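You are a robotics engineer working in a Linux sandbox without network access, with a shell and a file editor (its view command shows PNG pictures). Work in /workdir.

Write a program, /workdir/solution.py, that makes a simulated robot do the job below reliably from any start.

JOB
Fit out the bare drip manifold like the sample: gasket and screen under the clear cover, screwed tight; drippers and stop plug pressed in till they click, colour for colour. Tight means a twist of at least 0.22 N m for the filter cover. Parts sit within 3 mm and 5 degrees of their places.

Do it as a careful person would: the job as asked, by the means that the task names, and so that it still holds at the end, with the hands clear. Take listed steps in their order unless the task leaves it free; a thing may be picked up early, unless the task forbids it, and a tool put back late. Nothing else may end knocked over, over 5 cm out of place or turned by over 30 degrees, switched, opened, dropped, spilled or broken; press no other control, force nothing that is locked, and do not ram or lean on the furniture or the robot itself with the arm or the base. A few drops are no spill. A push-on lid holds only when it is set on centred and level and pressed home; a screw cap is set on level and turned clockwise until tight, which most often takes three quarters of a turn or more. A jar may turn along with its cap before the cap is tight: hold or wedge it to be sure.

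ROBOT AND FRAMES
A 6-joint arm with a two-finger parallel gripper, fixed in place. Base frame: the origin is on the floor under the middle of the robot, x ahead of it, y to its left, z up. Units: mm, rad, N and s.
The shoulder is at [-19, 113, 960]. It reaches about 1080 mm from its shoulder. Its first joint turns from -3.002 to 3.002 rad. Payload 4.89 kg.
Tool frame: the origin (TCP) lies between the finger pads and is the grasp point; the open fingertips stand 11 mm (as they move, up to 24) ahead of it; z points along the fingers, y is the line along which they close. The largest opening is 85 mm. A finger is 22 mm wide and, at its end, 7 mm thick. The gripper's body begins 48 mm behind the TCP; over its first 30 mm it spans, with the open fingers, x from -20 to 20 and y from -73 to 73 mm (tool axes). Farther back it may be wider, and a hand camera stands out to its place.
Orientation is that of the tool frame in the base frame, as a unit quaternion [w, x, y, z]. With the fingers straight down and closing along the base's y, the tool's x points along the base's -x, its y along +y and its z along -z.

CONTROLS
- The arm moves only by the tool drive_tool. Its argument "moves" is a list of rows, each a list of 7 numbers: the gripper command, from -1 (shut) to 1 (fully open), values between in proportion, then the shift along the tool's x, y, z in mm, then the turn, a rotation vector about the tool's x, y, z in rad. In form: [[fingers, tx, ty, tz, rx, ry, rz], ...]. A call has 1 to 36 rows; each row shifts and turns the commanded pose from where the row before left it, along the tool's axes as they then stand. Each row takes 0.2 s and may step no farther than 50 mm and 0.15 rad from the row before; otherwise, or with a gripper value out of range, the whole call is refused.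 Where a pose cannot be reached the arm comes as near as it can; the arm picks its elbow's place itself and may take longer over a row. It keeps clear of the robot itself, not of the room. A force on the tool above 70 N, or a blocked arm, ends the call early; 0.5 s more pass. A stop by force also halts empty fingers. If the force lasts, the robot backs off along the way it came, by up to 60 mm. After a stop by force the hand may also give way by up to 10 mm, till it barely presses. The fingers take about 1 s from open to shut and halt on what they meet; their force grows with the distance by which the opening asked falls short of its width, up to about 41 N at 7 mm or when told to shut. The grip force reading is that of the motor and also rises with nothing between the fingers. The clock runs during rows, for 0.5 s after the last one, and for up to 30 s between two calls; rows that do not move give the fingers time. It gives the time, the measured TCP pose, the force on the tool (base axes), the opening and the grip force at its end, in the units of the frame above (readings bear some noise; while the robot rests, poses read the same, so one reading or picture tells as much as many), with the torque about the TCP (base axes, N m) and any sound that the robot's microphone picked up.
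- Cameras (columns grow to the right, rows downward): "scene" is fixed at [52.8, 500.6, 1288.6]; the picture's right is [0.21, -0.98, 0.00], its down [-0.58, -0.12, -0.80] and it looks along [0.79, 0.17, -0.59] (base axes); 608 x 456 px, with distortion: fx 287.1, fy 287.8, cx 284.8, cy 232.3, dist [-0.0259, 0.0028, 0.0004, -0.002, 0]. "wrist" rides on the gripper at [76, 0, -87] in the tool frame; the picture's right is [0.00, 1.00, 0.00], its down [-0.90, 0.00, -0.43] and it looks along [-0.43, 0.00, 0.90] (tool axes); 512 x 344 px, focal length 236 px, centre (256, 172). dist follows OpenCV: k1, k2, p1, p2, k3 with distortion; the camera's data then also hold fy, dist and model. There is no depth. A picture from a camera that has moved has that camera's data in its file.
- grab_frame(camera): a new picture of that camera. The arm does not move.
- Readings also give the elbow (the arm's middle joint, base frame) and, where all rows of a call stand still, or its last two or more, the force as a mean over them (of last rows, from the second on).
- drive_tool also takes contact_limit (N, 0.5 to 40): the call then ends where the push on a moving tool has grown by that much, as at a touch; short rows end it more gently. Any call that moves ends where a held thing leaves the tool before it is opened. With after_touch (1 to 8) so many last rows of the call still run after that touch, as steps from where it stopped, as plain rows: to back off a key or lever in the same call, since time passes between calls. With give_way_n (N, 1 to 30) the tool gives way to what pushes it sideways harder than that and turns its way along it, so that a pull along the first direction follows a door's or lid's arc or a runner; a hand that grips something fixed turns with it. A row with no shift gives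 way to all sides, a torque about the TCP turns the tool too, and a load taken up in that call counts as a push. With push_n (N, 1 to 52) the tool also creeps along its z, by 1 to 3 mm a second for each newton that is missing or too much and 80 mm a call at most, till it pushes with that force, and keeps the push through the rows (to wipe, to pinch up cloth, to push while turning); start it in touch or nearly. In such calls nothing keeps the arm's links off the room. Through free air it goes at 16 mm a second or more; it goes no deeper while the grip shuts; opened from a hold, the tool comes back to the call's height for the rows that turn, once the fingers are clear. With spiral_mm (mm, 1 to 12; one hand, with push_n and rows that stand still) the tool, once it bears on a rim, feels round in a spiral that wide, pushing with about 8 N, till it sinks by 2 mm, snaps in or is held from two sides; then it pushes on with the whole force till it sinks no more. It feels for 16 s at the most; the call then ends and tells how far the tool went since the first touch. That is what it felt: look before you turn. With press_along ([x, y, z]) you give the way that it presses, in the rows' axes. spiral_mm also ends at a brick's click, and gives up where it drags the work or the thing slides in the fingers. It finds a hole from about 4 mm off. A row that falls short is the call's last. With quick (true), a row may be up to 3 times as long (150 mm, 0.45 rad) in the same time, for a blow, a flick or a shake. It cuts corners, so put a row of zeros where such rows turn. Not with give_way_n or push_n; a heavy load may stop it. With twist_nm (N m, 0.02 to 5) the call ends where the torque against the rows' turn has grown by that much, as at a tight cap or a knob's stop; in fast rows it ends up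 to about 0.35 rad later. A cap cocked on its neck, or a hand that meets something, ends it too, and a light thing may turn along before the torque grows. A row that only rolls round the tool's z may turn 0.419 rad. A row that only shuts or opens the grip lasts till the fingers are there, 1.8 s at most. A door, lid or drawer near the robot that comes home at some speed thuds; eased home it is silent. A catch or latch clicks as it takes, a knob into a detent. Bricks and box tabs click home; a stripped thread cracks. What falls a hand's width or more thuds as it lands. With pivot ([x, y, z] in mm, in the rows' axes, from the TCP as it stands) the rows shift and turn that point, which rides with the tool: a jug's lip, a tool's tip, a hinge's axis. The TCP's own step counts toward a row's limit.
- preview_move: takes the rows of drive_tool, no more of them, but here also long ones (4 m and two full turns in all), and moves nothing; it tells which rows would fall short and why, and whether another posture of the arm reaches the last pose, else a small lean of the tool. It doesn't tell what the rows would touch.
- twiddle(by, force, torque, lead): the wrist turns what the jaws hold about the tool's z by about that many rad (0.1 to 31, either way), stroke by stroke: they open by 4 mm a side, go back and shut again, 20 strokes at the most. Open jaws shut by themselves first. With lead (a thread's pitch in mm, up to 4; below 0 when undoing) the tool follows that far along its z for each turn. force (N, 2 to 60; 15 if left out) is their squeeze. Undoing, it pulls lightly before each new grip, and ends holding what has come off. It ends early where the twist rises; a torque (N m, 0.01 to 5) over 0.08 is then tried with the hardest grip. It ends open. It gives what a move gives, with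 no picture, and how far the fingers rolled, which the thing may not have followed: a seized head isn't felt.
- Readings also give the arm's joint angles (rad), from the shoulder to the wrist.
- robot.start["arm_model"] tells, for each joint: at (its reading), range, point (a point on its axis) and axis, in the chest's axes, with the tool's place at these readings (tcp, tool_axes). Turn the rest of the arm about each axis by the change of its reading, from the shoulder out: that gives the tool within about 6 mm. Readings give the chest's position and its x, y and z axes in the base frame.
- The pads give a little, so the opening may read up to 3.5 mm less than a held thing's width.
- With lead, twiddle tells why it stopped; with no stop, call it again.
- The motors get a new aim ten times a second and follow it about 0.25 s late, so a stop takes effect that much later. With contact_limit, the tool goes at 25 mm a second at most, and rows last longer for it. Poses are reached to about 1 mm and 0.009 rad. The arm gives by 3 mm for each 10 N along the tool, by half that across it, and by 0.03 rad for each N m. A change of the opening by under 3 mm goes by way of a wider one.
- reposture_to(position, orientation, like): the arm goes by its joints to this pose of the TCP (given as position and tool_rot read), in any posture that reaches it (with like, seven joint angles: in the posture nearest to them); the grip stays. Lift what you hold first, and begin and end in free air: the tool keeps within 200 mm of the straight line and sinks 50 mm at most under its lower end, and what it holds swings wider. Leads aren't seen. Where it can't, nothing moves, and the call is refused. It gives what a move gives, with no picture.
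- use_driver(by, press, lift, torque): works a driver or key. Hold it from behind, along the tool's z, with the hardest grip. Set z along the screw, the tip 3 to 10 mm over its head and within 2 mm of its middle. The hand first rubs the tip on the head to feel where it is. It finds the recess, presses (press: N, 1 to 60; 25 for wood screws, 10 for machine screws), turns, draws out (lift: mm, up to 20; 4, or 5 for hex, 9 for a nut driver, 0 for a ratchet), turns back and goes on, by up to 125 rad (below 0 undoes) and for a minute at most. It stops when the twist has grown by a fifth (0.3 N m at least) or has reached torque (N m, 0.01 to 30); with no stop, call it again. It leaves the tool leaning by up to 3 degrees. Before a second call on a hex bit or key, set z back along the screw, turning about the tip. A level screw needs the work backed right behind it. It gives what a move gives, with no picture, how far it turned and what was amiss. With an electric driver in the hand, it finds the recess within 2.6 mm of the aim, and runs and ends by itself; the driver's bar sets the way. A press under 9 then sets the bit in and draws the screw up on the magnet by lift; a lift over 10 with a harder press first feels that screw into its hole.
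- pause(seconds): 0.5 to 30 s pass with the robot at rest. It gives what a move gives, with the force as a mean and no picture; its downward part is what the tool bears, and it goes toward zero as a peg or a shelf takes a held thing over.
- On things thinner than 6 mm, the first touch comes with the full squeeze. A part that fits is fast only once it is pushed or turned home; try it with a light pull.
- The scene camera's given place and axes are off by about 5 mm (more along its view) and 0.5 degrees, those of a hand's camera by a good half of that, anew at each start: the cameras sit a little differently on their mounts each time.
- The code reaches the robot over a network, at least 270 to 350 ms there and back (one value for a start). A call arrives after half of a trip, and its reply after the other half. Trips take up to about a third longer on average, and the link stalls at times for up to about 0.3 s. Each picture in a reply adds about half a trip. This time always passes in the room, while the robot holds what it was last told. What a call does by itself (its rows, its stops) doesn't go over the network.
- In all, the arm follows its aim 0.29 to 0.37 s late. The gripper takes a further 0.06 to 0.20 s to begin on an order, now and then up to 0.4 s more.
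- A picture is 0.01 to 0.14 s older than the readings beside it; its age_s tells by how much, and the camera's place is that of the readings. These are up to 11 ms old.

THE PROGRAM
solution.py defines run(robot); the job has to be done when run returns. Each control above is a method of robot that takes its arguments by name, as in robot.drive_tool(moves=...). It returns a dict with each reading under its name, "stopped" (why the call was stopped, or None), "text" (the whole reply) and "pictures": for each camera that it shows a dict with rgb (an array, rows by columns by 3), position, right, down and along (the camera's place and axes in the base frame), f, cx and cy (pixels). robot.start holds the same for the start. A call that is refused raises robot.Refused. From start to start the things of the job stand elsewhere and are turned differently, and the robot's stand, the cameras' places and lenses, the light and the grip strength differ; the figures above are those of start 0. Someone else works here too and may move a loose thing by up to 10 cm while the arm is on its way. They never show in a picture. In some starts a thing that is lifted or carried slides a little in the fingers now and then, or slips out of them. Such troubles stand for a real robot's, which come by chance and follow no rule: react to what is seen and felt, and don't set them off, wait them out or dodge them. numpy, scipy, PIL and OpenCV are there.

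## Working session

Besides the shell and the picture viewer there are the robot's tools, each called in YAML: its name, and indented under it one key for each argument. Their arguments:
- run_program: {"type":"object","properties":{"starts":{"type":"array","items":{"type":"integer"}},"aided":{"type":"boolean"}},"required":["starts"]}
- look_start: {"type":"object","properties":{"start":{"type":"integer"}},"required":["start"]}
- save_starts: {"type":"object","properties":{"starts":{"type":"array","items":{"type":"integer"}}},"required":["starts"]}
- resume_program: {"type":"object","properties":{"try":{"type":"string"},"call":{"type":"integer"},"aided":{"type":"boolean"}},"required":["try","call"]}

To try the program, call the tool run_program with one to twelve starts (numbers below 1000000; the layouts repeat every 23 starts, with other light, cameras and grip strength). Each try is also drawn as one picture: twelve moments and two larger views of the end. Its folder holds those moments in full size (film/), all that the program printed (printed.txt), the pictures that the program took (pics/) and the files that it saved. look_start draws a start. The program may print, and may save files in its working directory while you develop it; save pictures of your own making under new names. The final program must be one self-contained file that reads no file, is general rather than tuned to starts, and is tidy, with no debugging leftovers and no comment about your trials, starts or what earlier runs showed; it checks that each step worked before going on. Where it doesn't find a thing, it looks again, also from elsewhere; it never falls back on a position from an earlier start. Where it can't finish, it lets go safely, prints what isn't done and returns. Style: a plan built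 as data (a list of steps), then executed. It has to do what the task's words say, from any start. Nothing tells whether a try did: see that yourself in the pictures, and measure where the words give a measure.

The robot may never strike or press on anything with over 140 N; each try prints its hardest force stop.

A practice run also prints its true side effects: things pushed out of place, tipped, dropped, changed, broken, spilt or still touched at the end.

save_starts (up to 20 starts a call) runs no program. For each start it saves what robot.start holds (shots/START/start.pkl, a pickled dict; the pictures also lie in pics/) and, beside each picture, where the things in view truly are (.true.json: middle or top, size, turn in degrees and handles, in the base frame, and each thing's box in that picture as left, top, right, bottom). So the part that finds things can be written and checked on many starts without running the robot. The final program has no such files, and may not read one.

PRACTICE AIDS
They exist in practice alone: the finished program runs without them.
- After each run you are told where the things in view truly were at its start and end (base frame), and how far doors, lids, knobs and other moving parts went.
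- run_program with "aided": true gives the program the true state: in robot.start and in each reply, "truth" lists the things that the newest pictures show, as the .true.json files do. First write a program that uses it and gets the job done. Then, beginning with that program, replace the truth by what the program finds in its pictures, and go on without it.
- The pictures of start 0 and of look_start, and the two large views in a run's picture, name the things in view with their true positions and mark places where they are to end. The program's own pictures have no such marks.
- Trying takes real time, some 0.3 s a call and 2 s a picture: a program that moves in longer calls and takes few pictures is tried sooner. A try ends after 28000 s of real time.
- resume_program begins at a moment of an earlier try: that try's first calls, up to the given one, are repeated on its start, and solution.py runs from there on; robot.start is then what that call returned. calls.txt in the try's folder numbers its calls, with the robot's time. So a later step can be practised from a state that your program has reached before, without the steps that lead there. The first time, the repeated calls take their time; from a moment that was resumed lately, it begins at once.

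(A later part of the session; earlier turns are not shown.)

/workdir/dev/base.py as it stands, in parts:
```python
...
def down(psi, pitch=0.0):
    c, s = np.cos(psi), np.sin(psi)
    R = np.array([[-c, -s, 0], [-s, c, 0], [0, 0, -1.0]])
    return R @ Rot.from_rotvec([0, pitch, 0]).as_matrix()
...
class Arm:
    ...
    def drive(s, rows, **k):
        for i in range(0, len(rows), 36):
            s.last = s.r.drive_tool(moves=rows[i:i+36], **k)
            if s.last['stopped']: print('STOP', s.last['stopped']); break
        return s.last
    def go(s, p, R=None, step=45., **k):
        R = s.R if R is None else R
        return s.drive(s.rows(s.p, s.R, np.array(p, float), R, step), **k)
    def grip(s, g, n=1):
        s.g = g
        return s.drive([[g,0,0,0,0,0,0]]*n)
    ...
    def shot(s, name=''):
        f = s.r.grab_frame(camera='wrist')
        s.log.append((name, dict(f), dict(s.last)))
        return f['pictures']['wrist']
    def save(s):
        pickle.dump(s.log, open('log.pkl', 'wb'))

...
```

View /workdir/v/a.png

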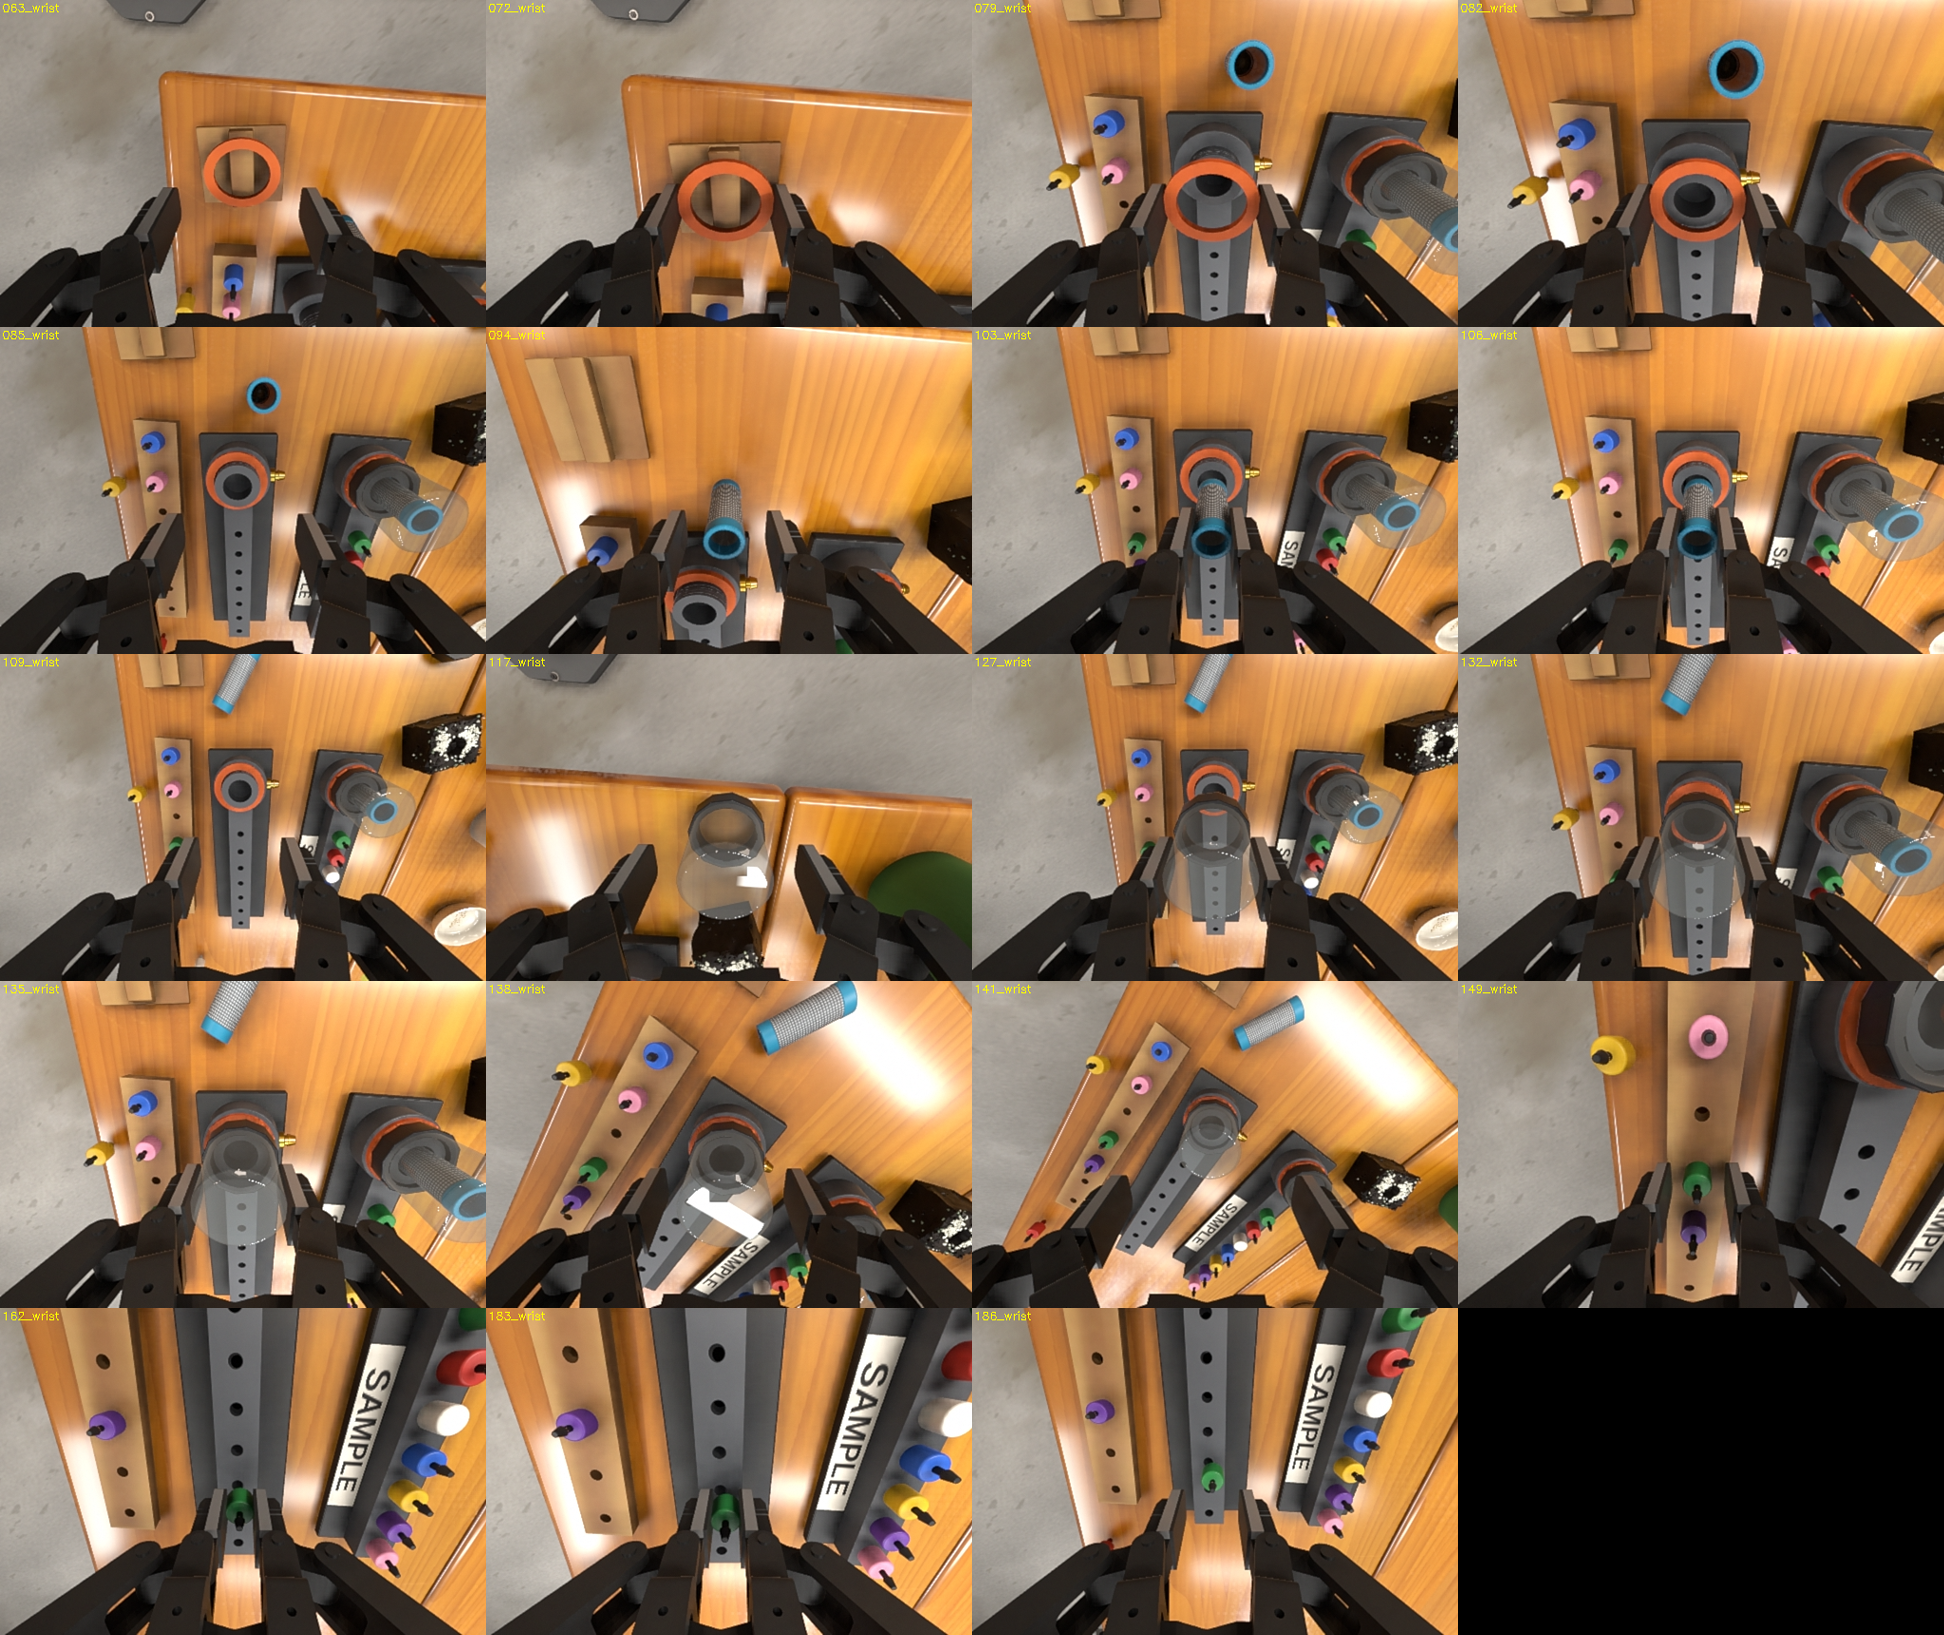

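```bash
cd /workdir; cat >> dev/base.py <<'EOF'

def brief(tag, r):
    skip = ('joint angles', 'elbow', 'chest', 'joints allow', 'tool_rot')
    print(tag, '|', ' | '.join(l for l in r['text'].split('\n') if not l.startswith(skip)).replace('position','p').replace('gripper_width','w').replace('grip_force','gf'))
EOF
cat dev/base.py > solution.py; cat >> solution.py <<'EOF'

def run(robot):
    a = Arm(robot)
    R = down(0.)
    p0 = np.array([500, -500, 900.])
    a.go(p0, R)
    c = p0.copy()
    def step(d, n=1):
        nonlocal c
        d = np.array(d, float); c = c + d * n
        a.drive([[1, *[float(x) for x in R.T @ d], 0, 0, 0]] * n)
        print(d, n, 'err', (a.p - c).round(1), (Rot.from_matrix(a.R @ R.T).as_rotvec() * 1000).round(0), a.last['t'])
    for d in ([.4, 0, 0], [-.4, 0, 0], [0, .4, 0], [0, -.4, 0], [0, 0, -.4], [0, 0, .4]):
        for i in range(7): step(d)
    for i in range(3):
        step([0, 0, 20]); step([0, 0, -20])
    for i in range(3):
        step([20, 0, 0]); step([-20, 0, 0])
    for i in range(8): step([0, 0, -2], 2)
    for i in range(4): step([0, 0, -.5], 8)
EOF
```

```text
(no output)
```

run_program:
  starts: [17]
  aided: true

```text
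start 17: the program ran to its end; ended at 89 s after 67 calls; force stops 0; side effects: none; picture: runs/006_start17/film.png
truly, at the start (base frame, mm): bare drip manifold middle [386.0, -585.0, 764.0], turned -86.0 degrees; gasket middle [303.0, -379.0, 754.0], turned -174.0 degrees; filter screen middle [389.0, -428.0, 769.0], turned -121.0 degrees; filter cover middle [561.0, -346.0, 770.0], turned -154.0 degrees; dripper middle [303.0, -580.0, 762.0], turned 180.0 degrees; dripper middle [283.0, -763.0, 758.0], turned 42.0 degrees; stop plug middle [328.0, -823.0, 752.0], turned 16.0 degrees; dripper middle [303.0, -472.0, 762.0], turned 180.0 degrees; dripper middle [261.0, -518.0, 758.0], turned 88.0 degrees; dripper middle [303.0, -616.0, 762.0], turned 180.0 degrees; dripper middle [303.0, -508.0, 762.0], turned 180.0 degrees; dripper holder middle [303.0, -580.0, 747.0], turned -90.0 degrees; sample drip manifold middle [495.0, -580.0, 789.0], turned -90.0 degrees; gasket rest middle [303.0, -379.0, 746.0], turned -84.0 degrees; mouldy soil block middle [570.0, -440.0, 761.0], turned -160.0 degrees
truly, at the end (base frame, mm): bare drip manifold middle [386.0, -585.0, 764.0], turned -86.0 degrees; gasket middle [303.0, -379.0, 754.0], turned -174.0 degrees; filter screen middle [389.0, -428.0, 769.0], turned -121.0 degrees; filter cover middle [561.0, -346.0, 770.0], turned -154.0 degrees; sample drip manifold middle [495.0, -580.0, 789.0], turned -90.0 degrees; mouldy soil block middle [570.0, -440.0, 761.0], turned -160.0 degrees; vermiculite cup middle [700.0, -530.0, 783.0], turned 180.0 degrees; dripper holder middle [303.0, -580.0, 747.0], turned -90.0 degrees; plastic plant pot middle [710.0, -390.0, 785.0], turned 180.0 degrees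; gasket rest middle [303.0, -379.0, 746.0], turned -84.0 degrees; seed dish middle [720.0, -690.0, 753.0], turned 180.0 degrees; plastic plant pot middle [850.0, -400.0, 785.0], turned 180.0 degrees; plant label middle [858.0, -616.0, 741.0], turned -177.0 degrees; plant label middle [862.0, -649.0, 741.0], turned 178.0 degrees; plant label middle [866.0, -682.0, 741.0], turned -175.0 degrees; plant label middle [870.0, -715.0, 741.0], turned 178.0 degrees
0.9  0.2 -0.5] [0. 0. 0.] 27.4
[ 0.  -0.4  0. ] 1 err [ 0.   0.5 -0.6] [0. 0. 0.] 28.6
[ 0.  -0.4  0. ] 1 err [-0.8 -0.1  0.5] [0. 0. 0.] 29.8
[ 0.  -0.4  0. ] 1 err [-1.9  0.2  0.5] [0. 0. 0.] 30.9
[ 0.  -0.4  0. ] 1 err [-1.9 -0.4  0.5] [0. 0. 0.] 32.2
[ 0.  -0.4  0. ] 1 err [-2.   0.2 -0.6] [0. 0. 0.] 33.4
[ 0.  -0.4  0. ] 1 err [-1.1 -0.2 -0.3] [0. 0. 0.] 34.6
[ 0.  -0.4  0. ] 1 err [-1.1  0.3  1. ] [0. 0. 0.] 35.8
[ 0.   0.  -0.4] 1 err [-1.2  0.4  0.5] [0. 0. 0.] 37.0
[ 0.   0.  -0.4] 1 err [-0.3  0.4  0.8] [0. 0. 0.] 38.3
[ 0.   0.  -0.4] 1 err [-0.2  0.2  0.3] [0. 0. 0.] 39.5
[ 0.   0.  -0.4] 1 err [-0.3  0.3 -0.5] [0. 0. 0.] 40.7
[ 0.   0.  -0.4] 1 err [-0.2 -0.7  0.1] [0. 0. 0.] 42.0
[ 0.   0.  -0.4] 1 err [-0.1 -0.6  0.5] [0. 0. 0.] 43.1
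[ 0.   0.  -0.4] 1 err [-0.2  0.3 -0.3] [0. 0. 0.] 44.4
[0.  0.  0.4] 1 err [-1.3  0.2  0.4] [0. 0. 0.] 45.5
[0.  0.  0.4] 1 err [-1.2  0.2 -0. ] [0. 0. 0.] 46.7
[0.  0.  0.4] 1 err [-1.2  0.2 -0.4] [0. 0. 0.] 47.9
[0.  0.  0.4] 1 err [-0.4  0.5  0.2] [0. 0. 0.] 49.1
[0.  0.  0.4] 1 err [-0.1  0.5  0.8] [0. 0. 0.] 50.3
[0.  0.  0.4] 1 err [-0.1  0.5  0.4] [0. 0. 0.] 51.5
[0.  0.  0.4] 1 err [-0.1  0.5  0. ] [0. 0. 0.] 52.7
[ 0.  0. 20.] 1 err [ 0.6  0.1 -0.9] [0. 0. 0.] 53.9
[  0.   0. -20.] 1 err [ 0.5 -0.8  0.9] [0. 0. 0.] 55.1
[ 0.  0. 20.] 1 err [-0.9 -0.2 -0.6] [0. 0. 0.] 56.3
[  0.   0. -20.] 1 err [-0.8 -0.8 -1.2] [0. 0. 0.] 57.5
[ 0.  0. 20.] 1 err [-1.9  0.   0.2] [-2.  0.  0.] 58.7
[  0.   0. -20.] 1 err [-1.8 -0.9  0. ] [0. 0. 0.] 59.9
[20.  0.  0.] 1 err [-1.2 -0.9  0. ] [0. 2. 0.] 61.1
[-20.   0.   0.] 1 err [-0.2  0.7 -1.9] [ 0. -2.  0.] 62.3
[20.  0.  0.] 1 err [-0.1  0.7 -1.5] [0. 0. 0.] 63.6
[-20.   0.   0.] 1 err [ 0.3  0.8 -1. ] [ 0. -2.  0.] 64.8
[20.  0.  0.] 1 err [ 1.1 -0.4 -1. ] [0. 2. 0.] 66.0
[-20.   0.   0.] 1 err [ 2.6 -0.2 -0.3] [ 0. -2.  0.] 67.1
[ 0.  0. -2.] 2 err [ 0.8  0.3 -0.6] [0. 0. 0.] 68.5
[ 0.  0. -2.] 2 err [-0.1 -0.9 -0.2] [0. 0. 0.] 69.9
[ 0.  0. -2.] 2 err [ 0.2 -0.5  0.4] [0. 0. 0.] 71.3
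[ 0.  0. -2.] 2 err [-0.9 -1.1 -0.6] [0. 0. 0.] 72.7
[ 0.  0. -2.] 2 err [-1.  -0.1  0.7] [0. 0. 0.] 74.1
[ 0.  0. -2.] 2 err [-0.8 -0.3 -0.7] [0. 0. 0.] 75.5
[ 0.  0. -2.] 2 err [-0.9 -0.4 -0.4] [0. 0. 0.] 76.9
[ 0.  0. -2.] 2 err [ 0.1 -0.6 -1.2] [0. 0. 0.] 78.3
[ 0.   0.  -0.5] 8 err [-0.8 -0.7 -0.4] [0. 0. 0.] 81.0
[ 0.   0.  -0.5] 8 err [ 0.8  0.6 -0.1] [0. 0. 0.] 83.5
[ 0.   0.  -0.5] 8 err [ 0.3 -0.3  0.8] [0. 0. 0.] 86.1
[ 0.   0.  -0.5] 8 err [ 0.5 -0.3  0.3] [0. 0. 0.] 88.8
```

```bash
cd /workdir; head -30 runs/006_start17/printed.txt
```

```text
[0.4 0.  0. ] 1 err [-0.2  0.7 -0.6] [0. 0. 0.] 3.3
[0.4 0.  0. ] 1 err [-0.6  0.7 -0.7] [0. 0. 0.] 4.5
[0.4 0.  0. ] 1 err [-0.8 -0.2 -0.5] [0. 0. 0.] 5.7
[0.4 0.  0. ] 1 err [-0.4  0.  -0.7] [0. 0. 0.] 6.9
[0.4 0.  0. ] 1 err [-0.7 -1.1 -0.5] [0. 0. 0.] 8.1
[0.4 0.  0. ] 1 err [-0.2  0.  -0.6] [0. 0. 0.] 9.4
[0.4 0.  0. ] 1 err [-0.9 -0.3 -0.7] [0. 0. 0.] 10.6
[-0.4  0.   0. ] 1 err [-1.6 -0.5  0.4] [0. 0. 0.] 11.8
[-0.4  0.   0. ] 1 err [-1.2 -0.5  0.4] [0. 0. 0.] 13.0
[-0.4  0.   0. ] 1 err [-0.8 -0.5  0.4] [0. 0. 0.] 14.2
[-0.4  0.   0. ] 1 err [-1.4  0.4  0.4] [0. 0. 0.] 15.4
[-0.4  0.   0. ] 1 err [-0.7 -0.4  1.2] [0. 0. 0.] 16.6
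[-0.4  0.   0. ] 1 err [-0.6 -0.2  0.2] [0. 0. 0.] 17.8
[-0.4  0.   0. ] 1 err [-1.1 -1.2  0.1] [0. 0. 0.] 18.9
[0.  0.4 0. ] 1 err [-1.2 -0.7 -0.2] [0. 0. 0.] 20.1
[0.  0.4 0. ] 1 err [-0.3  0.   0. ] [0. 0. 0.] 21.4
[0.  0.4 0. ] 1 err [-0.3 -0.4  0. ] [0. 0. 0.] 22.6
[0.  0.4 0. ] 1 err [-0.4  0.2  0. ] [0. 0. 0.] 23.8
[0.  0.4 0. ] 1 err [-0.4 -0.2  0. ] [0. 0. 0.] 25.0
[0.  0.4 0. ] 1 err [-1.  -0.6 -0.8] [0. 0. 0.] 26.2
[0.  0.4 0. ] 1 err [-0.9  0.2 -0.5] [0. 0. 0.] 27.4
[ 0.  -0.4  0. ] 1 err [ 0.   0.5 -0.6] [0. 0. 0.] 28.6
[ 0.  -0.4  0. ] 1 err [-0.8 -0.1  0.5] [0. 0. 0.] 29.8
[ 0.  -0.4  0. ] 1 err [-1.9  0.2  0.5] [0. 0. 0.] 30.9
[ 0.  -0.4  0. ] 1 err [-1.9 -0.4  0.5] [0. 0. 0.] 32.2
[ 0.  -0.4  0. ] 1 err [-2.   0.2 -0.6] [0. 0. 0.] 33.4
[ 0.  -0.4  0. ] 1 err [-1.1 -0.2 -0.3] [0. 0. 0.] 34.6
[ 0.  -0.4  0. ] 1 err [-1.1  0.3  1. ] [0. 0. 0.] 35.8
[ 0.   0.  -0.4] 1 err [-1.2  0.4  0.5] [0. 0. 0.] 37.0
[ 0.   0.  -0.4] 1 err [-0.3  0.4  0.8] [0. 0. 0.] 38.3
```

```bash
cd /workdir; cat dev/base.py > solution.py; cat >> solution.py <<'EOF'

def run(robot):
    a = Arm(robot)
    y = np.radians(-86); u = np.array([np.cos(y), np.sin(y), 0])
    F = np.array([376.9, -496.8, 0]); Z = np.array([0, 0, 1.])
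    R = down(y)
    def truth(*names):
        a.shot('t')
        print('    T', [(t['name'], t['centre'], t['yaw'], t['tilt']) for t in a.log[-1][1]['truth'] if t['name'] in names])
    def to(p, R=R, tol=0.5):
        for i in range(8):
            a.go(p, R)
            if np.linalg.norm((a.p - p)[:2]) < tol: break
        print('   err', i, (a.p - p).round(2))
    W = lambda w: w / 42.5 - 1
    still = lambda n: [[a.g, 0, 0, 0, 0, 0, 0]] * n
    M = 'bare drip manifold'
    G = np.array([303.5, -379.5, 0])
    a.go(G + 860 * Z, R)
    a.grip(W(66)); to(G + 771.5 * Z)
    brief('grip', a.grip(-1))
    a.go(a.p + 60 * Z); a.go(F + 825 * Z); to(F + 810 * Z + [1.5, 0, 0])
    brief('spiral', a.drive(still(3), push_n=8, spiral_mm=4)); truth(M, 'gasket')
    brief('open', a.grip(W(62))); a.go(a.p + 60 * Z); truth(M, 'gasket')
    S = np.array([389.3, -428.7, 0])
    a.grip(W(45)); a.go(S + 860 * Z); to(S + 802 * Z)
    brief('grip', a.grip(-1))
    a.go(a.p + 70 * Z); a.go(F + 862 * Z); to(F + 854 * Z + [1.5, 0, 0])
    brief('spiral', a.drive(still(3), push_n=8, spiral_mm=4)); truth(M, 'filter screen')
    brief('open', a.grip(W(45))); a.go(a.p + 60 * Z); truth(M, 'filter screen')
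    C = np.array([561.4, -346.5, 0])
    a.grip(W(75)); a.go(C + 890 * Z); to(C + 795 * Z)
    brief('grip', a.grip(-1))
    a.go(a.p + 110 * Z); to(F + 900 * Z); to(F + 847 * Z)
    brief('spiral', a.drive(still(3), push_n=8, spiral_mm=4)); truth(M, 'filter cover')
    for i in range(5):
        a.last = robot.twiddle(by=6, force=30, torque=0.3, lead=2.5); brief('tw', a.last); truth(M, 'filter cover')
    a.g = 1; a.grip(1); a.go(a.p + 60 * Z)
    for D, k, off in (([303.4, -580.5, 0], 4, 0), ([303.4, -616.5, 0], 6, 2)):
        D = np.array(D)
        a.grip(W(30)); a.go(D + 890 * Z); to(D + 780 * Z)
        brief('grip', a.grip(-1))
        P = F + (56 + 24 * k) * u + [off, 0, 0]
        a.go(a.p + 60 * Z); a.go(P + 840 * Z); to(P + 812 * Z); truth(M)
        if off == 0:
            for i in range(18):
                brief('down', a.drive([[a.g, 0, 0, 1.5, 0, 0, 0]]))
                if a.last['force'][2] > 25: break
        else:
            brief('spiral', a.drive(still(3), push_n=22, spiral_mm=4))
        truth(M, 'dripper')
        a.grip(W(30)); a.go(a.p + 60 * Z); truth(M, 'dripper')
    a.save()
EOF
```

```text
(no output)
```

run_program:
  starts: [17]
  aided: true

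```text
start 17: the program ran to its end; ended at 291 s after 113 calls; force stops 0; side effects: none; picture: runs/007_start17/film.png
truly, at the start (base frame, mm): bare drip manifold middle [386.0, -585.0, 764.0], turned -86.0 degrees; gasket middle [303.0, -379.0, 754.0], turned -174.0 degrees; filter screen middle [389.0, -428.0, 769.0], turned -121.0 degrees; filter cover middle [561.0, -346.0, 770.0], turned -154.0 degrees; dripper middle [303.0, -580.0, 762.0], turned 180.0 degrees; dripper middle [283.0, -763.0, 758.0], turned 42.0 degrees; stop plug middle [328.0, -823.0, 752.0], turned 16.0 degrees; dripper middle [303.0, -472.0, 762.0], turned 180.0 degrees; dripper middle [261.0, -518.0, 758.0], turned 88.0 degrees; dripper middle [303.0, -616.0, 762.0], turned 180.0 degrees; dripper middle [303.0, -508.0, 762.0], turned 180.0 degrees; dripper holder middle [303.0, -580.0, 747.0], turned -90.0 degrees; sample drip manifold middle [495.0, -580.0, 789.0], turned -90.0 degrees; gasket rest middle [303.0, -379.0, 746.0], turned -84.0 degrees; mouldy soil block middle [570.0, -440.0, 761.0], turned -160.0 degrees
truly, at the end (base frame, mm): bare drip manifold middle [386.0, -585.0, 764.0], turned -86.0 degrees; filter screen middle [376.0, -496.0, 803.0], turned -108.0 degrees; filter cover middle [376.0, -495.0, 808.0], turned -165.0 degrees; dripper middle [387.0, -648.0, 782.0], turned -180.0 degrees; dripper middle [283.0, -763.0, 758.0], turned 42.0 degrees; dripper middle [391.0, -695.0, 782.0], turned 179.0 degrees; dripper holder middle [303.0, -580.0, 747.0], turned -90.0 degrees; sample drip manifold middle [495.0, -580.0, 789.0], turned -90.0 degrees; mouldy soil block middle [570.0, -440.0, 761.0], turned -160.0 degrees; seed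 dish middle [720.0, -690.0, 753.0], turned 180.0 degrees; gasket rest middle [303.0, -379.0, 746.0], turned -84.0 degrees; vermiculite cup middle [700.0, -530.0, 783.0], turned 180.0 degrees
 -0.01] | w: 15.5 | gf: 32.8
down | t: 250.0 | p: [387.6, -647.3, 798.9] | force: [-0.3, 1.1, 3.5] | moment: [0.0, -0.01, 0.02] | w: 15.5 | gf: 33.1
down | t: 251.2 | p: [387.6, -647.5, 798.8] | force: [-0.2, 1.2, 5.1] | moment: [0.02, 0.0, 0.02] | w: 15.5 | gf: 32.0
down | t: 252.4 | p: [387.7, -647.8, 798.7] | force: [-0.3, 1.7, 7.0] | moment: [0.02, 0.05, 0.0] | w: 15.5 | gf: 33.1
down | t: 253.7 | p: [387.7, -647.8, 798.7] | force: [-0.3, 0.2, 10.3] | moment: [0.02, 0.01, 0.03] | w: 15.5 | gf: 32.7
down | t: 254.9 | p: [387.7, -648.0, 798.6] | force: [-0.9, 3.7, 14.2] | moment: [0.1, 0.03, 0.03] | w: 15.5 | gf: 33.0
down | t: 256.1 | p: [387.8, -648.0, 798.6] | force: [-0.7, 2.3, 15.0] | moment: [0.07, 0.03, -0.02] | w: 15.5 | gf: 31.9
down | t: 257.3 | p: [387.8, -648.0, 798.6] | force: [-0.7, 0.9, 17.3] | moment: [0.07, 0.03, -0.04] | w: 15.5 | gf: 33.0
down | t: 258.5 | p: [387.8, -648.0, 798.5] | force: [-1.0, 1.8, 21.2] | moment: [0.09, 0.04, -0.07] | w: 15.5 | gf: 32.6
    T [('bare drip manifold', [386.0, -585.0, 764.0], -86.0, 0), ('dripper', [388.0, -648.0, 781.0], -180.0, 0), ('dripper', [303.0, -616.0, 762.0], -180.0, 0)]
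    T [('bare drip manifold', [386.0, -585.0, 764.0], -86.0, 0), ('dripper', [387.0, -648.0, 782.0], -180.0, 0), ('dripper', [283.0, -763.0, 758.0], 42.0, 0), ('dripper', [303.0, -616.0, 762.0], -180.0, 0)]
   err 1 [ 0.2 -0.4  0.2]
grip | t: 270.6 | p: [303.6, -617.1, 780.3] | force: [-0.2, -0.8, -0.9] | mean force: [0.1, -0.03, -0.08] | moment: [-0.05, 0.04, 0.01] | w: 15.8 | gf: 33.2
   err 5 [ 0.15 -0.29  0.1 ]
    T [('bare drip manifold', [386.0, -585.0, 764.0], -86.0, 0)]
STOP stopped in row 3: it sank and bears again, or is held from two sides; the commanded pose is now the measured one
spiral | t: 287.0 | p: [391.0, -697.1, 799.9] | force: [0.4, 0.2, 0.6] | mean force: [-0.27, 1.07, 8.14] | moment: [-0.01, -0.01, -0.05] | w: 15.8 | gf: 32.5 | the tool went since the first touch: [-2.2, -0.2, -9.6] | stopped in row 3: it sank and bears again, or is held from two sides; the commanded pose is now the measured one
    T [('bare drip manifold', [386.0, -585.0, 764.0], -86.0, 0), ('dripper', [387.0, -648.0, 782.0], -180.0, 0), ('dripper', [283.0, -763.0, 758.0], 42.0, 0), ('dripper', [391.0, -696.0, 782.0], 179.0, 0)]
    T [('bare drip manifold', [386.0, -585.0, 764.0], -86.0, 0), ('dripper', [387.0, -648.0, 782.0], -180.0, 0), ('dripper', [283.0, -763.0, 758.0], 42.0, 0), ('dripper', [391.0, -695.0, 782.0], 179.0, 0)]
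```

```bash
cd /workdir; cat runs/007_start17/printed.txt | cut -c1-500
```

```text
   err 1 [ 0.3 -0.3 -1. ]
grip | t: 9.8 | p: [303.9, -379.8, 770.5] | force: [-0.5, 0.5, 2.9] | mean force: [-0.03, 0.05, 1.74] | moment: [-0.01, 0.0, -0.03] | w: 50.9 | gf: 32.3
   err 5 [-0.1  0.3 -0.2]
STOP stopped in row 3: it sank and bears again, or is held from two sides; the commanded pose is now the measured one
spiral | t: 26.1 | p: [376.1, -496.4, 794.9] | force: [0.2, 0.4, 0.6] | mean force: [-0.42, 1.45, 6.16] | moment: [-0.03, 0.0, -0.01] | w: 50.9 | gf: 32.4 | the tool went since the first touch: [-2.2, -0.2, -12.9] | stopped in row 3: it sank and bears again, or is held from two sides; the commanded pose is now the measured one
    T [('bare drip manifold', [386.0, -585.0, 764.0], -86.0, 0), ('gasket', [376.0, -496.0, 778.0], -174.0, 1)]
open | t: 28.2 | p: [376.1, -496.4, 794.9] | force: [0.6, 0.0, 0.3] | mean force: [0.02, 0.04, 0.01] | moment: [-0.02, 0.01, -0.01] | w: 61.4 | gf: 0.0
    T [('bare drip manifold', [386.0, -585.0, 764.0], -86.0, 0), ('gasket', [377.0, -496.0, 776.0], -174.0, 0)]
   err 3 [ 0.1 -0.1 -0.3]
grip | t: 40.1 | p: [389.5, -428.8, 801.7] | force: [0.7, -0.1, -0.7] | mean force: [0.04, -0.11, 0.14] | moment: [-0.02, 0.02, -0.03] | w: 20.6 | gf: 32.6
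   err 1 [-0.2 -0.3 -0.3]
STOP stopped in row 3: it sank and bears again, or is held from two sides; the commanded pose is now the measured one
spiral | t: 56.7 | p: [375.2, -494.8, 834.9] | force: [0.6, 0.5, 0.4] | mean force: [-1.07, 0.66, 6.78] | moment: [0.03, 0.01, 0.02] | w: 19.2 | gf: 32.3 | the tool went since the first touch: [-2.9, 2.5, -15.8] | stopped in row 3: it sank and bears again, or is held from two sides; the commanded pose is now the measured one
    T [('bare drip manifold', [386.0, -585.0, 764.0], -86.0, 0), ('filter screen', [375.0, -495.0, 803.0], -108.0, 2)]
open | t: 58.7 | p: [375.2, -494.9, 834.9] | force: [0.1, 0.0, 0.4] | mean force: [-0.11, 0.09, 0.17] | moment: [0.03, 0.0, 0.03] | w: 45.5 | gf: 0.0
    T [('bare drip manifold', [386.0, -585.0, 764.0], -86.0, 0), ('filter screen', [375.0, -496.0, 803.0], -108.0, 0)]
   err 1 [ 0.2  0.1 -1.4]
grip | t: 69.9 | p: [561.7, -346.4, 793.9] | force: [-0.2, -0.2, -0.2] | mean force: [-0.03, 0.16, 0.25] | moment: [0.0, -0.03, 0.0] | w: 44.2 | gf: 32.2
   err 3 [ 0.3 -0.2  0.4]
   err 1 [0.2 0.3 0. ]
STOP stopped in row 3: it sank and bears again, or is held from two sides; the commanded pose is now the measured one
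spiral | t: 85.3 | p: [376.4, -495.8, 837.6] | force: [0.9, -1.3, 0.8] | mean force: [-1.39, 2.08, 6.31] | moment: [0.0, 0.14, -0.04] | w: 44.2 | gf: 31.4 | the tool went since the first touch: [-0.2, 0.2, 0.0] | stopped in row 3: it sank and bears again, or is held from two sides; the commanded pose is now the measured one
    T [('bare drip manifold', [386.0, -585.0, 764.0], -86.0, 0), ('filter cover', [376.0, -495.0, 814.0], -154.0, 0)]
tw | t: 117.7 | p: [376.4, -496.1, 836.2] | force: [-0.5, 0.2, 0.7] | mean force: [0.11, -0.05, -0.18] | moment: [0.0, 0.02, -0.02] | w: 64.7 | gf: 0.1 | fingers rolled: 6.004 | strokes: 4
    T [('bare drip manifold', [386.0, -585.0, 764.0], -86.0, 0), ('filter cover', [376.0, -495.0, 812.0], -138.0, 0)]
tw | t: 152.5 | p: [376.4, -495.6, 833.9] | force: [0.3, 0.7, 0.6] | mean force: [0.34, 0.1, -0.08] | moment: [0.01, 0.02, 0.02] | w: 65.8 | gf: 0.2 | fingers rolled: 6.004 | strokes: 4
    T [('bare drip manifold', [386.0, -585.0, 764.0], -86.0, 0), ('filter cover', [376.0, -495.0, 810.0], -124.0, 0)]
tw | t: 175.0 | p: [376.2, -495.0, 832.4] | force: [0.0, 0.2, 0.2] | mean force: [0.02, -0.01, 0.04] | moment: [0.02, 0.02, -0.02] | w: 64.4 | gf: 0.0 | fingers rolled: 6.004 | strokes: 3
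    T [('bare drip manifold', [386.0, -585.0, 764.0], -86.0, 0), ('filter cover', [376.0, -495.0, 808.0], -110.0, 0)]
tw | t: 201.4 | p: [376.4, -495.0, 832.7] | force: [-0.1, -1.0, 0.1] | mean force: [0.07, 0.02, -0.04] | moment: [-0.01, 0.03, -0.02] | w: 64.4 | gf: 0.1 | fingers rolled: 0.646 | strokes: 2 | stopped: the twist at the wrist rose to the torque asked for
    T [('bare drip manifold', [386.0, -585.0, 764.0], -86.0, 0), ('filter cover', [376.0, -495.0, 808.0], -161.0, 0)]
tw | t: 215.8 | p: [376.3, -495.6, 832.9] | force: [0.6, -0.3, 0.3] | mean force: [0.11, -0.05, 0.1] | moment: [0.03, 0.0, 0.03] | w: 64.4 | gf: 0.2 | fingers rolled: 0.0 | strokes: 2 | stopped: the twist at the wrist rose to the torque asked for
    T [('bare drip manifold', [386.0, -585.0, 764.0], -86.0, 0), ('filter cover', [376.0, -495.0, 808.0], -165.0, 0)]
   err 2 [-0.1  0.1 -0.8]
grip | t: 229.8 | p: [303.3, -580.3, 779.2] | force: [0.0, 0.4, -0.1] | mean force: [-0.12, -0.19, -0.04] | moment: [0.01, -0.04, 0.0] | w: 15.5 | gf: 32.3
   err 2 [-0.1  -0.17  1.1 ]
    T [('bare drip manifold', [386.0, -585.0, 764.0], -86.0, 0)]
down | t: 238.1 | p: [388.0, -648.5, 811.8] | force: [0.7, -0.4, -0.3] | moment: [0.02, 0.02, -0.01] | w: 15.5 | gf: 32.5
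down | t: 239.3 | p: [388.1, -648.4, 810.7] | force: [-0.7, -0.3, -0.3] | moment: [0.01, 0.01, 0.0] | w: 15.5 | gf: 33.4
down | t: 240.5 | p: [387.8, -647.4, 809.9] | force: [-0.3, 0.6, 0.9] | moment: [0.03, 0.0, 0.0] | w: 15.5 | gf: 32.6
down | t: 241.7 | p: [387.9, -647.3, 807.8] | force: [-0.6, -1.2, 0.2] | moment: [-0.01, -0.02, 0.01] | w: 15.5 | gf: 33.1
down | t: 242.9 | p: [387.5, -647.3, 805.6] | force: [-1.2, -0.2, -0.7] | moment: [-0.03, 0.01, 0.02] | w: 15.5 | gf: 32.4
down | t: 244.1 | p: [387.8, -647.2, 804.7] | force: [1.0, 0.4, 0.0] | moment: [-0.03, 0.02, -0.02] | w: 15.5 | gf: 32.5
down | t: 245.3 | p: [387.8, -647.2, 803.7] | force: [-0.6, -0.2, -0.1] | moment: [-0.01, 0.04, 0.0] | w: 15.5 | gf: 33.3
down | t: 246.4 | p: [387.5, -647.3, 802.2] | force: [-1.1, 0.4, 0.1] | moment: [-0.02, 0.01, 0.0] | w: 15.5 | gf: 32.1
down | t: 247.6 | p: [387.7, -647.3, 800.5] | force: [0.2, -0.3, -0.4] | moment: [-0.02, 0.01, 0.02] | w: 15.5 | gf: 32.5
down | t: 248.8 | p: [387.6, -647.2, 799.4] | force: [-0.8, 1.0, -0.2] | moment: [0.02, 0.0, -0.01] | w: 15.5 | gf: 32.8
down | t: 250.0 | p: [387.6, -647.3, 798.9] | force: [-0.3, 1.1, 3.5] | moment: [0.0, -0.01, 0.02] | w: 15.5 | gf: 33.1
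down | t: 251.2 | p: [387.6, -647.5, 798.8] | force: [-0.2, 1.2, 5.1] | moment: [0.02, 0.0, 0.02] | w: 15.5 | gf: 32.0
down | t: 252.4 | p: [387.7, -647.8, 798.7] | force: [-0.3, 1.7, 7.0] | moment: [0.02, 0.05, 0.0] | w: 15.5 | gf: 33.1
down | t: 253.7 | p: [387.7, -647.8, 798.7] | force: [-0.3, 0.2, 10.3] | moment: [0.02, 0.01, 0.03] | w: 15.5 | gf: 32.7
down | t: 254.9 | p: [387.7, -648.0, 798.6] | force: [-0.9, 3.7, 14.2] | moment: [0.1, 0.03, 0.03] | w: 15.5 | gf: 33.0
down | t: 256.1 | p: [387.8, -648.0, 798.6] | force: [-0.7, 2.3, 15.0] | moment: [0.07, 0.03, -0.02] | w: 15.5 | gf: 31.9
down | t: 257.3 | p: [387.8, -648.0, 798.6] | force: [-0.7, 0.9, 17.3] | moment: [0.07, 0.03, -0.04] | w: 15.5 | gf: 33.0
down | t: 258.5 | p: [387.8, -648.0, 798.5] | force: [-1.0, 1.8, 21.2] | moment: [0.09, 0.04, -0.07] | w: 15.5 | gf: 32.6
    T [('bare drip manifold', [386.0, -585.0, 764.0], -86.0, 0), ('dripper', [388.0, -648.0, 781.0], -180.0, 0), ('dripper', [303.0, -616.0, 762.0], -180.0, 0)]
    T [('bare drip manifold', [386.0, -585.0, 764.0], -86.0, 0), ('dripper', [387.0, -648.0, 782.0], -180.0, 0), ('dripper', [283.0, -763.0, 758.0], 42.0, 0), ('dripper', [303.0, -616.0, 762.0], -180.0, 0)]
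   err 1 [ 0.2 -0.4  0.2]
grip | t: 270.6 | p: [303.6, -617.1, 780.3] | force: [-0.2, -0.8, -0.9] | mean force: [0.1, -0.03, -0.08] | moment: [-0.05, 0.04, 0.01] | w: 15.8 | gf: 33.2
   err 5 [ 0.15 -0.29  0.1 ]
    T [('bare drip manifold', [386.0, -585.0, 764.0], -86.0, 0)]
STOP stopped in row 3: it sank and bears again, or is held from two sides; the commanded pose is now the measured one
spiral | t: 287.0 | p: [391.0, -697.1, 799.9] | force: [0.4, 0.2, 0.6] | mean force: [-0.27, 1.07, 8.14] | moment: [-0.01, -0.01, -0.05] | w: 15.8 | gf: 32.5 | the tool went since the first touch: [-2.2, -0.2, -9.6] | stopped in row 3: it sank and bears again, or is held from two sides; the commanded pose is now the measured one
    T [('bare drip manifold', [386.0, -585.0, 764.0], -86.0, 0), ('dripper', [387.0, -648.0, 782.0], -180.0, 0), ('dripper', [283.0, -763.0, 758.0], 42.0, 0), ('dripper', [391.0, -696.0, 782.0], 179.0, 0)]
    T [('bare drip manifold', [386.0, -585.0, 764.0], -86.0, 0), ('dripper', [387.0, -648.0, 782.0], -180.0, 0), ('dripper', [283.0, -763.0, 758.0], 42.0, 0), ('dripper', [391.0, -695.0, 782.0], 179.0, 0)]
```

```bash
cd /workdir; grep -n "258.5\|257.3" runs/007_start17/calls.txt; cat dev/base.py > solution.py; cat >> solution.py <<'EOF'

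def run(robot):
    a = Arm(robot); a.g = -1
    Z = np.array([0, 0, 1.])
    def truth(*names):
        a.shot('t')
        print('    T', [(t['name'], t['centre'], t['yaw'], t['tilt']) for t in a.log[-1][1]['truth'] if t['name'] in names])
    W = lambda w: w / 42.5 - 1
    for i in range(12):
        brief('down', a.drive([[a.g, 0, 0, 1., 0, 0, 0]]))
        if a.last['force'][2] > 42: break
    truth('dripper')
    for i in range(14):
        brief('up', a.drive([[a.g, 0, 0, -2, 0, 0, 0]]))
        if a.last['force'][2] < -10: break
    truth('dripper', 'bare drip manifold')
EOF
```

```text
89:89 257.3 s drive_tool
90:90 258.5 s drive_tool
```

resume_program:
  try: "007_start17"
  call: 90
  aided: true

```text
start 17: the program ran to its end; ended at 282 s after 23 calls; force stops 0; side effects: drip green is still touched; picture: runs/008_start17/film.png
truly, at the start (base frame, mm): bare drip manifold middle [386.0, -585.0, 764.0], turned -86.0 degrees; gasket middle [303.0, -379.0, 754.0], turned -174.0 degrees; filter screen middle [389.0, -428.0, 769.0], turned -121.0 degrees; filter cover middle [561.0, -346.0, 770.0], turned -154.0 degrees; dripper middle [303.0, -580.0, 762.0], turned 180.0 degrees; dripper middle [283.0, -763.0, 758.0], turned 42.0 degrees; stop plug middle [328.0, -823.0, 752.0], turned 16.0 degrees; dripper middle [303.0, -472.0, 762.0], turned 180.0 degrees; dripper middle [261.0, -518.0, 758.0], turned 88.0 degrees; dripper middle [303.0, -616.0, 762.0], turned 180.0 degrees; dripper middle [303.0, -508.0, 762.0], turned 180.0 degrees; dripper holder middle [303.0, -580.0, 747.0], turned -90.0 degrees; sample drip manifold middle [495.0, -580.0, 789.0], turned -90.0 degrees; gasket rest middle [303.0, -379.0, 746.0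], turned -84.0 degrees; mouldy soil block middle [570.0, -440.0, 761.0], turned -160.0 degrees
truly, at the end (base frame, mm): bare drip manifold middle [386.0, -584.0, 764.0], turned -86.0 degrees; filter screen middle [378.0, -494.0, 803.0], turned -108.0 degrees; filter cover middle [377.0, -494.0, 808.0], turned -164.0 degrees; dripper middle [393.0, -647.0, 797.0], turned 178.0 degrees; dripper middle [304.0, -616.0, 762.0], turned 180.0 degrees; dripper holder middle [304.0, -580.0, 747.0], turned -90.0 degrees; sample drip manifold middle [495.0, -580.0, 789.0], turned -90.0 degrees; mouldy soil block middle [570.0, -440.0, 761.0], turned -160.0 degrees; gasket rest middle [304.0, -379.0, 746.0], turned -84.0 degrees; vermiculite cup middle [700.0, -530.0, 783.0], turned 180.0 degrees; seed dish middle [720.0, -690.0, 753.0], turned 180.0 degrees; plastic plant pot middle [710.0, -390.0, 785.0], turned 180.0 degrees
98.0] | force: [1.1, 0.8, 34.0] | moment: [-0.06, 0.0, -0.02] | w: 15.5 | gf: 32.5
down | t: 259.9 | p: [393.3, -647.4, 798.0] | force: [1.4, 1.4, 38.2] | moment: [-0.08, 0.05, -0.01] | w: 15.5 | gf: 32.2
down | t: 261.2 | p: [393.3, -647.4, 798.0] | force: [0.1, 1.3, 39.6] | moment: [-0.06, 0.09, -0.03] | w: 15.5 | gf: 32.4
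down | t: 262.4 | p: [393.4, -647.4, 798.0] | force: [1.5, 1.4, 39.6] | moment: [-0.11, 0.1, -0.03] | w: 15.5 | gf: 33.2
down | t: 263.8 | p: [393.4, -647.4, 797.9] | force: [0.6, 2.6, 42.7] | moment: [-0.05, 0.12, -0.05] | w: 15.5 | gf: 32.9
    T [('dripper', [393.0, -649.0, 791.0], 178.0, 5), ('dripper', [304.0, -616.0, 762.0], 180.0, 0)]
up | t: 265.4 | p: [393.4, -647.4, 798.0] | force: [0.8, 1.0, 37.5] | moment: [-0.09, 0.11, 0.0] | w: 15.5 | gf: 33.5
up | t: 266.7 | p: [393.4, -647.4, 798.0] | force: [-0.8, 0.3, 34.0] | moment: [-0.12, 0.12, 0.03] | w: 15.5 | gf: 32.8
up | t: 267.9 | p: [393.4, -647.5, 798.0] | force: [0.4, 2.1, 32.5] | moment: [-0.04, 0.05, 0.0] | w: 15.5 | gf: 33.2
up | t: 269.1 | p: [393.3, -647.5, 798.0] | force: [1.4, -2.4, 28.1] | moment: [-0.12, 0.0, 0.01] | w: 15.5 | gf: 32.9
up | t: 270.2 | p: [393.3, -647.5, 798.0] | force: [0.9, 0.8, 24.0] | moment: [-0.11, -0.01, -0.01] | w: 15.5 | gf: 32.6
up | t: 271.4 | p: [393.4, -647.3, 798.0] | force: [0.5, -2.5, 22.3] | moment: [-0.11, 0.04, -0.03] | w: 15.5 | gf: 32.4
up | t: 272.6 | p: [393.6, -646.3, 798.0] | force: [-0.6, -2.6, 15.5] | moment: [-0.08, 0.03, 0.01] | w: 15.5 | gf: 32.5
up | t: 273.8 | p: [393.9, -645.6, 798.0] | force: [-0.7, -1.3, 12.5] | moment: [-0.06, 0.02, 0.04] | w: 15.5 | gf: 32.4
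up | t: 275.0 | p: [393.9, -645.1, 798.1] | force: [0.3, -0.7, 8.5] | moment: [0.0, 0.01, 0.02] | w: 15.5 | gf: 32.9
up | t: 276.2 | p: [394.0, -645.1, 798.2] | force: [0.4, 0.6, 6.5] | moment: [0.02, 0.01, 0.0] | w: 15.5 | gf: 32.2
up | t: 277.5 | p: [394.0, -645.8, 798.5] | force: [0.5, 0.1, 1.3] | moment: [-0.04, 0.0, 0.0] | w: 15.5 | gf: 32.9
up | t: 278.7 | p: [392.8, -645.4, 800.3] | force: [0.2, -0.1, -0.4] | moment: [0.01, -0.01, -0.02] | w: 15.5 | gf: 32.8
up | t: 279.9 | p: [392.9, -645.6, 802.6] | force: [-0.2, 0.3, 0.5] | moment: [0.01, -0.01, -0.03] | w: 15.5 | gf: 32.3
up | t: 281.1 | p: [393.0, -645.5, 803.7] | force: [-0.7, -0.6, 0.1] | moment: [-0.02, -0.02, 0.03] | w: 15.5 | gf: 32.4
    T [('bare drip manifold', [386.0, -584.0, 764.0], -86.0, 0), ('dripper', [393.0, -647.0, 797.0], 178.0, 6), ('dripper', [304.0, -616.0, 762.0], 180.0, 0)]
```

```bash
cd /workdir; ls runs; cat runs/008*/printed.txt | cut -c1-300
```

```text
003_start0
004_start17
005_start17
006_start17
007_start17
008_start17
down | t: 256.3 | p: [393.3, -647.5, 798.0] | force: [0.6, 2.1, 30.3] | moment: [-0.06, 0.04, -0.03] | w: 15.5 | gf: 33.0
down | t: 257.5 | p: [393.3, -647.4, 798.1] | force: [0.7, -0.5, 32.0] | moment: [-0.06, 0.0, 0.0] | w: 15.5 | gf: 33.1
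down | t: 258.8 | p: [393.3, -647.4, 798.0] | force: [1.1, 0.8, 34.0] | moment: [-0.06, 0.0, -0.02] | w: 15.5 | gf: 32.5
down | t: 259.9 | p: [393.3, -647.4, 798.0] | force: [1.4, 1.4, 38.2] | moment: [-0.08, 0.05, -0.01] | w: 15.5 | gf: 32.2
down | t: 261.2 | p: [393.3, -647.4, 798.0] | force: [0.1, 1.3, 39.6] | moment: [-0.06, 0.09, -0.03] | w: 15.5 | gf: 32.4
down | t: 262.4 | p: [393.4, -647.4, 798.0] | force: [1.5, 1.4, 39.6] | moment: [-0.11, 0.1, -0.03] | w: 15.5 | gf: 33.2
down | t: 263.8 | p: [393.4, -647.4, 797.9] | force: [0.6, 2.6, 42.7] | moment: [-0.05, 0.12, -0.05] | w: 15.5 | gf: 32.9
    T [('dripper', [393.0, -649.0, 791.0], 178.0, 5), ('dripper', [304.0, -616.0, 762.0], 180.0, 0)]
up | t: 265.4 | p: [393.4, -647.4, 798.0] | force: [0.8, 1.0, 37.5] | moment: [-0.09, 0.11, 0.0] | w: 15.5 | gf: 33.5
up | t: 266.7 | p: [393.4, -647.4, 798.0] | force: [-0.8, 0.3, 34.0] | moment: [-0.12, 0.12, 0.03] | w: 15.5 | gf: 32.8
up | t: 267.9 | p: [393.4, -647.5, 798.0] | force: [0.4, 2.1, 32.5] | moment: [-0.04, 0.05, 0.0] | w: 15.5 | gf: 33.2
up | t: 269.1 | p: [393.3, -647.5, 798.0] | force: [1.4, -2.4, 28.1] | moment: [-0.12, 0.0, 0.01] | w: 15.5 | gf: 32.9
up | t: 270.2 | p: [393.3, -647.5, 798.0] | force: [0.9, 0.8, 24.0] | moment: [-0.11, -0.01, -0.01] | w: 15.5 | gf: 32.6
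up | t: 271.4 | p: [393.4, -647.3, 798.0] | force: [0.5, -2.5, 22.3] | moment: [-0.11, 0.04, -0.03] | w: 15.5 | gf: 32.4
up | t: 272.6 | p: [393.6, -646.3, 798.0] | force: [-0.6, -2.6, 15.5] | moment: [-0.08, 0.03, 0.01] | w: 15.5 | gf: 32.5
up | t: 273.8 | p: [393.9, -645.6, 798.0] | force: [-0.7, -1.3, 12.5] | moment: [-0.06, 0.02, 0.04] | w: 15.5 | gf: 32.4
up | t: 275.0 | p: [393.9, -645.1, 798.1] | force: [0.3, -0.7, 8.5] | moment: [0.0, 0.01, 0.02] | w: 15.5 | gf: 32.9
up | t: 276.2 | p: [394.0, -645.1, 798.2] | force: [0.4, 0.6, 6.5] | moment: [0.02, 0.01, 0.0] | w: 15.5 | gf: 32.2
up | t: 277.5 | p: [394.0, -645.8, 798.5] | force: [0.5, 0.1, 1.3] | moment: [-0.04, 0.0, 0.0] | w: 15.5 | gf: 32.9
up | t: 278.7 | p: [392.8, -645.4, 800.3] | force: [0.2, -0.1, -0.4] | moment: [0.01, -0.01, -0.02] | w: 15.5 | gf: 32.8
up | t: 279.9 | p: [392.9, -645.6, 802.6] | force: [-0.2, 0.3, 0.5] | moment: [0.01, -0.01, -0.03] | w: 15.5 | gf: 32.3
up | t: 281.1 | p: [393.0, -645.5, 803.7] | force: [-0.7, -0.6, 0.1] | moment: [-0.02, -0.02, 0.03] | w: 15.5 | gf: 32.4
    T [('bare drip manifold', [386.0, -584.0, 764.0], -86.0, 0), ('dripper', [393.0, -647.0, 797.0], 178.0, 6), ('dripper', [304.0, -616.0, 762.0], 180.0, 0)]
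```

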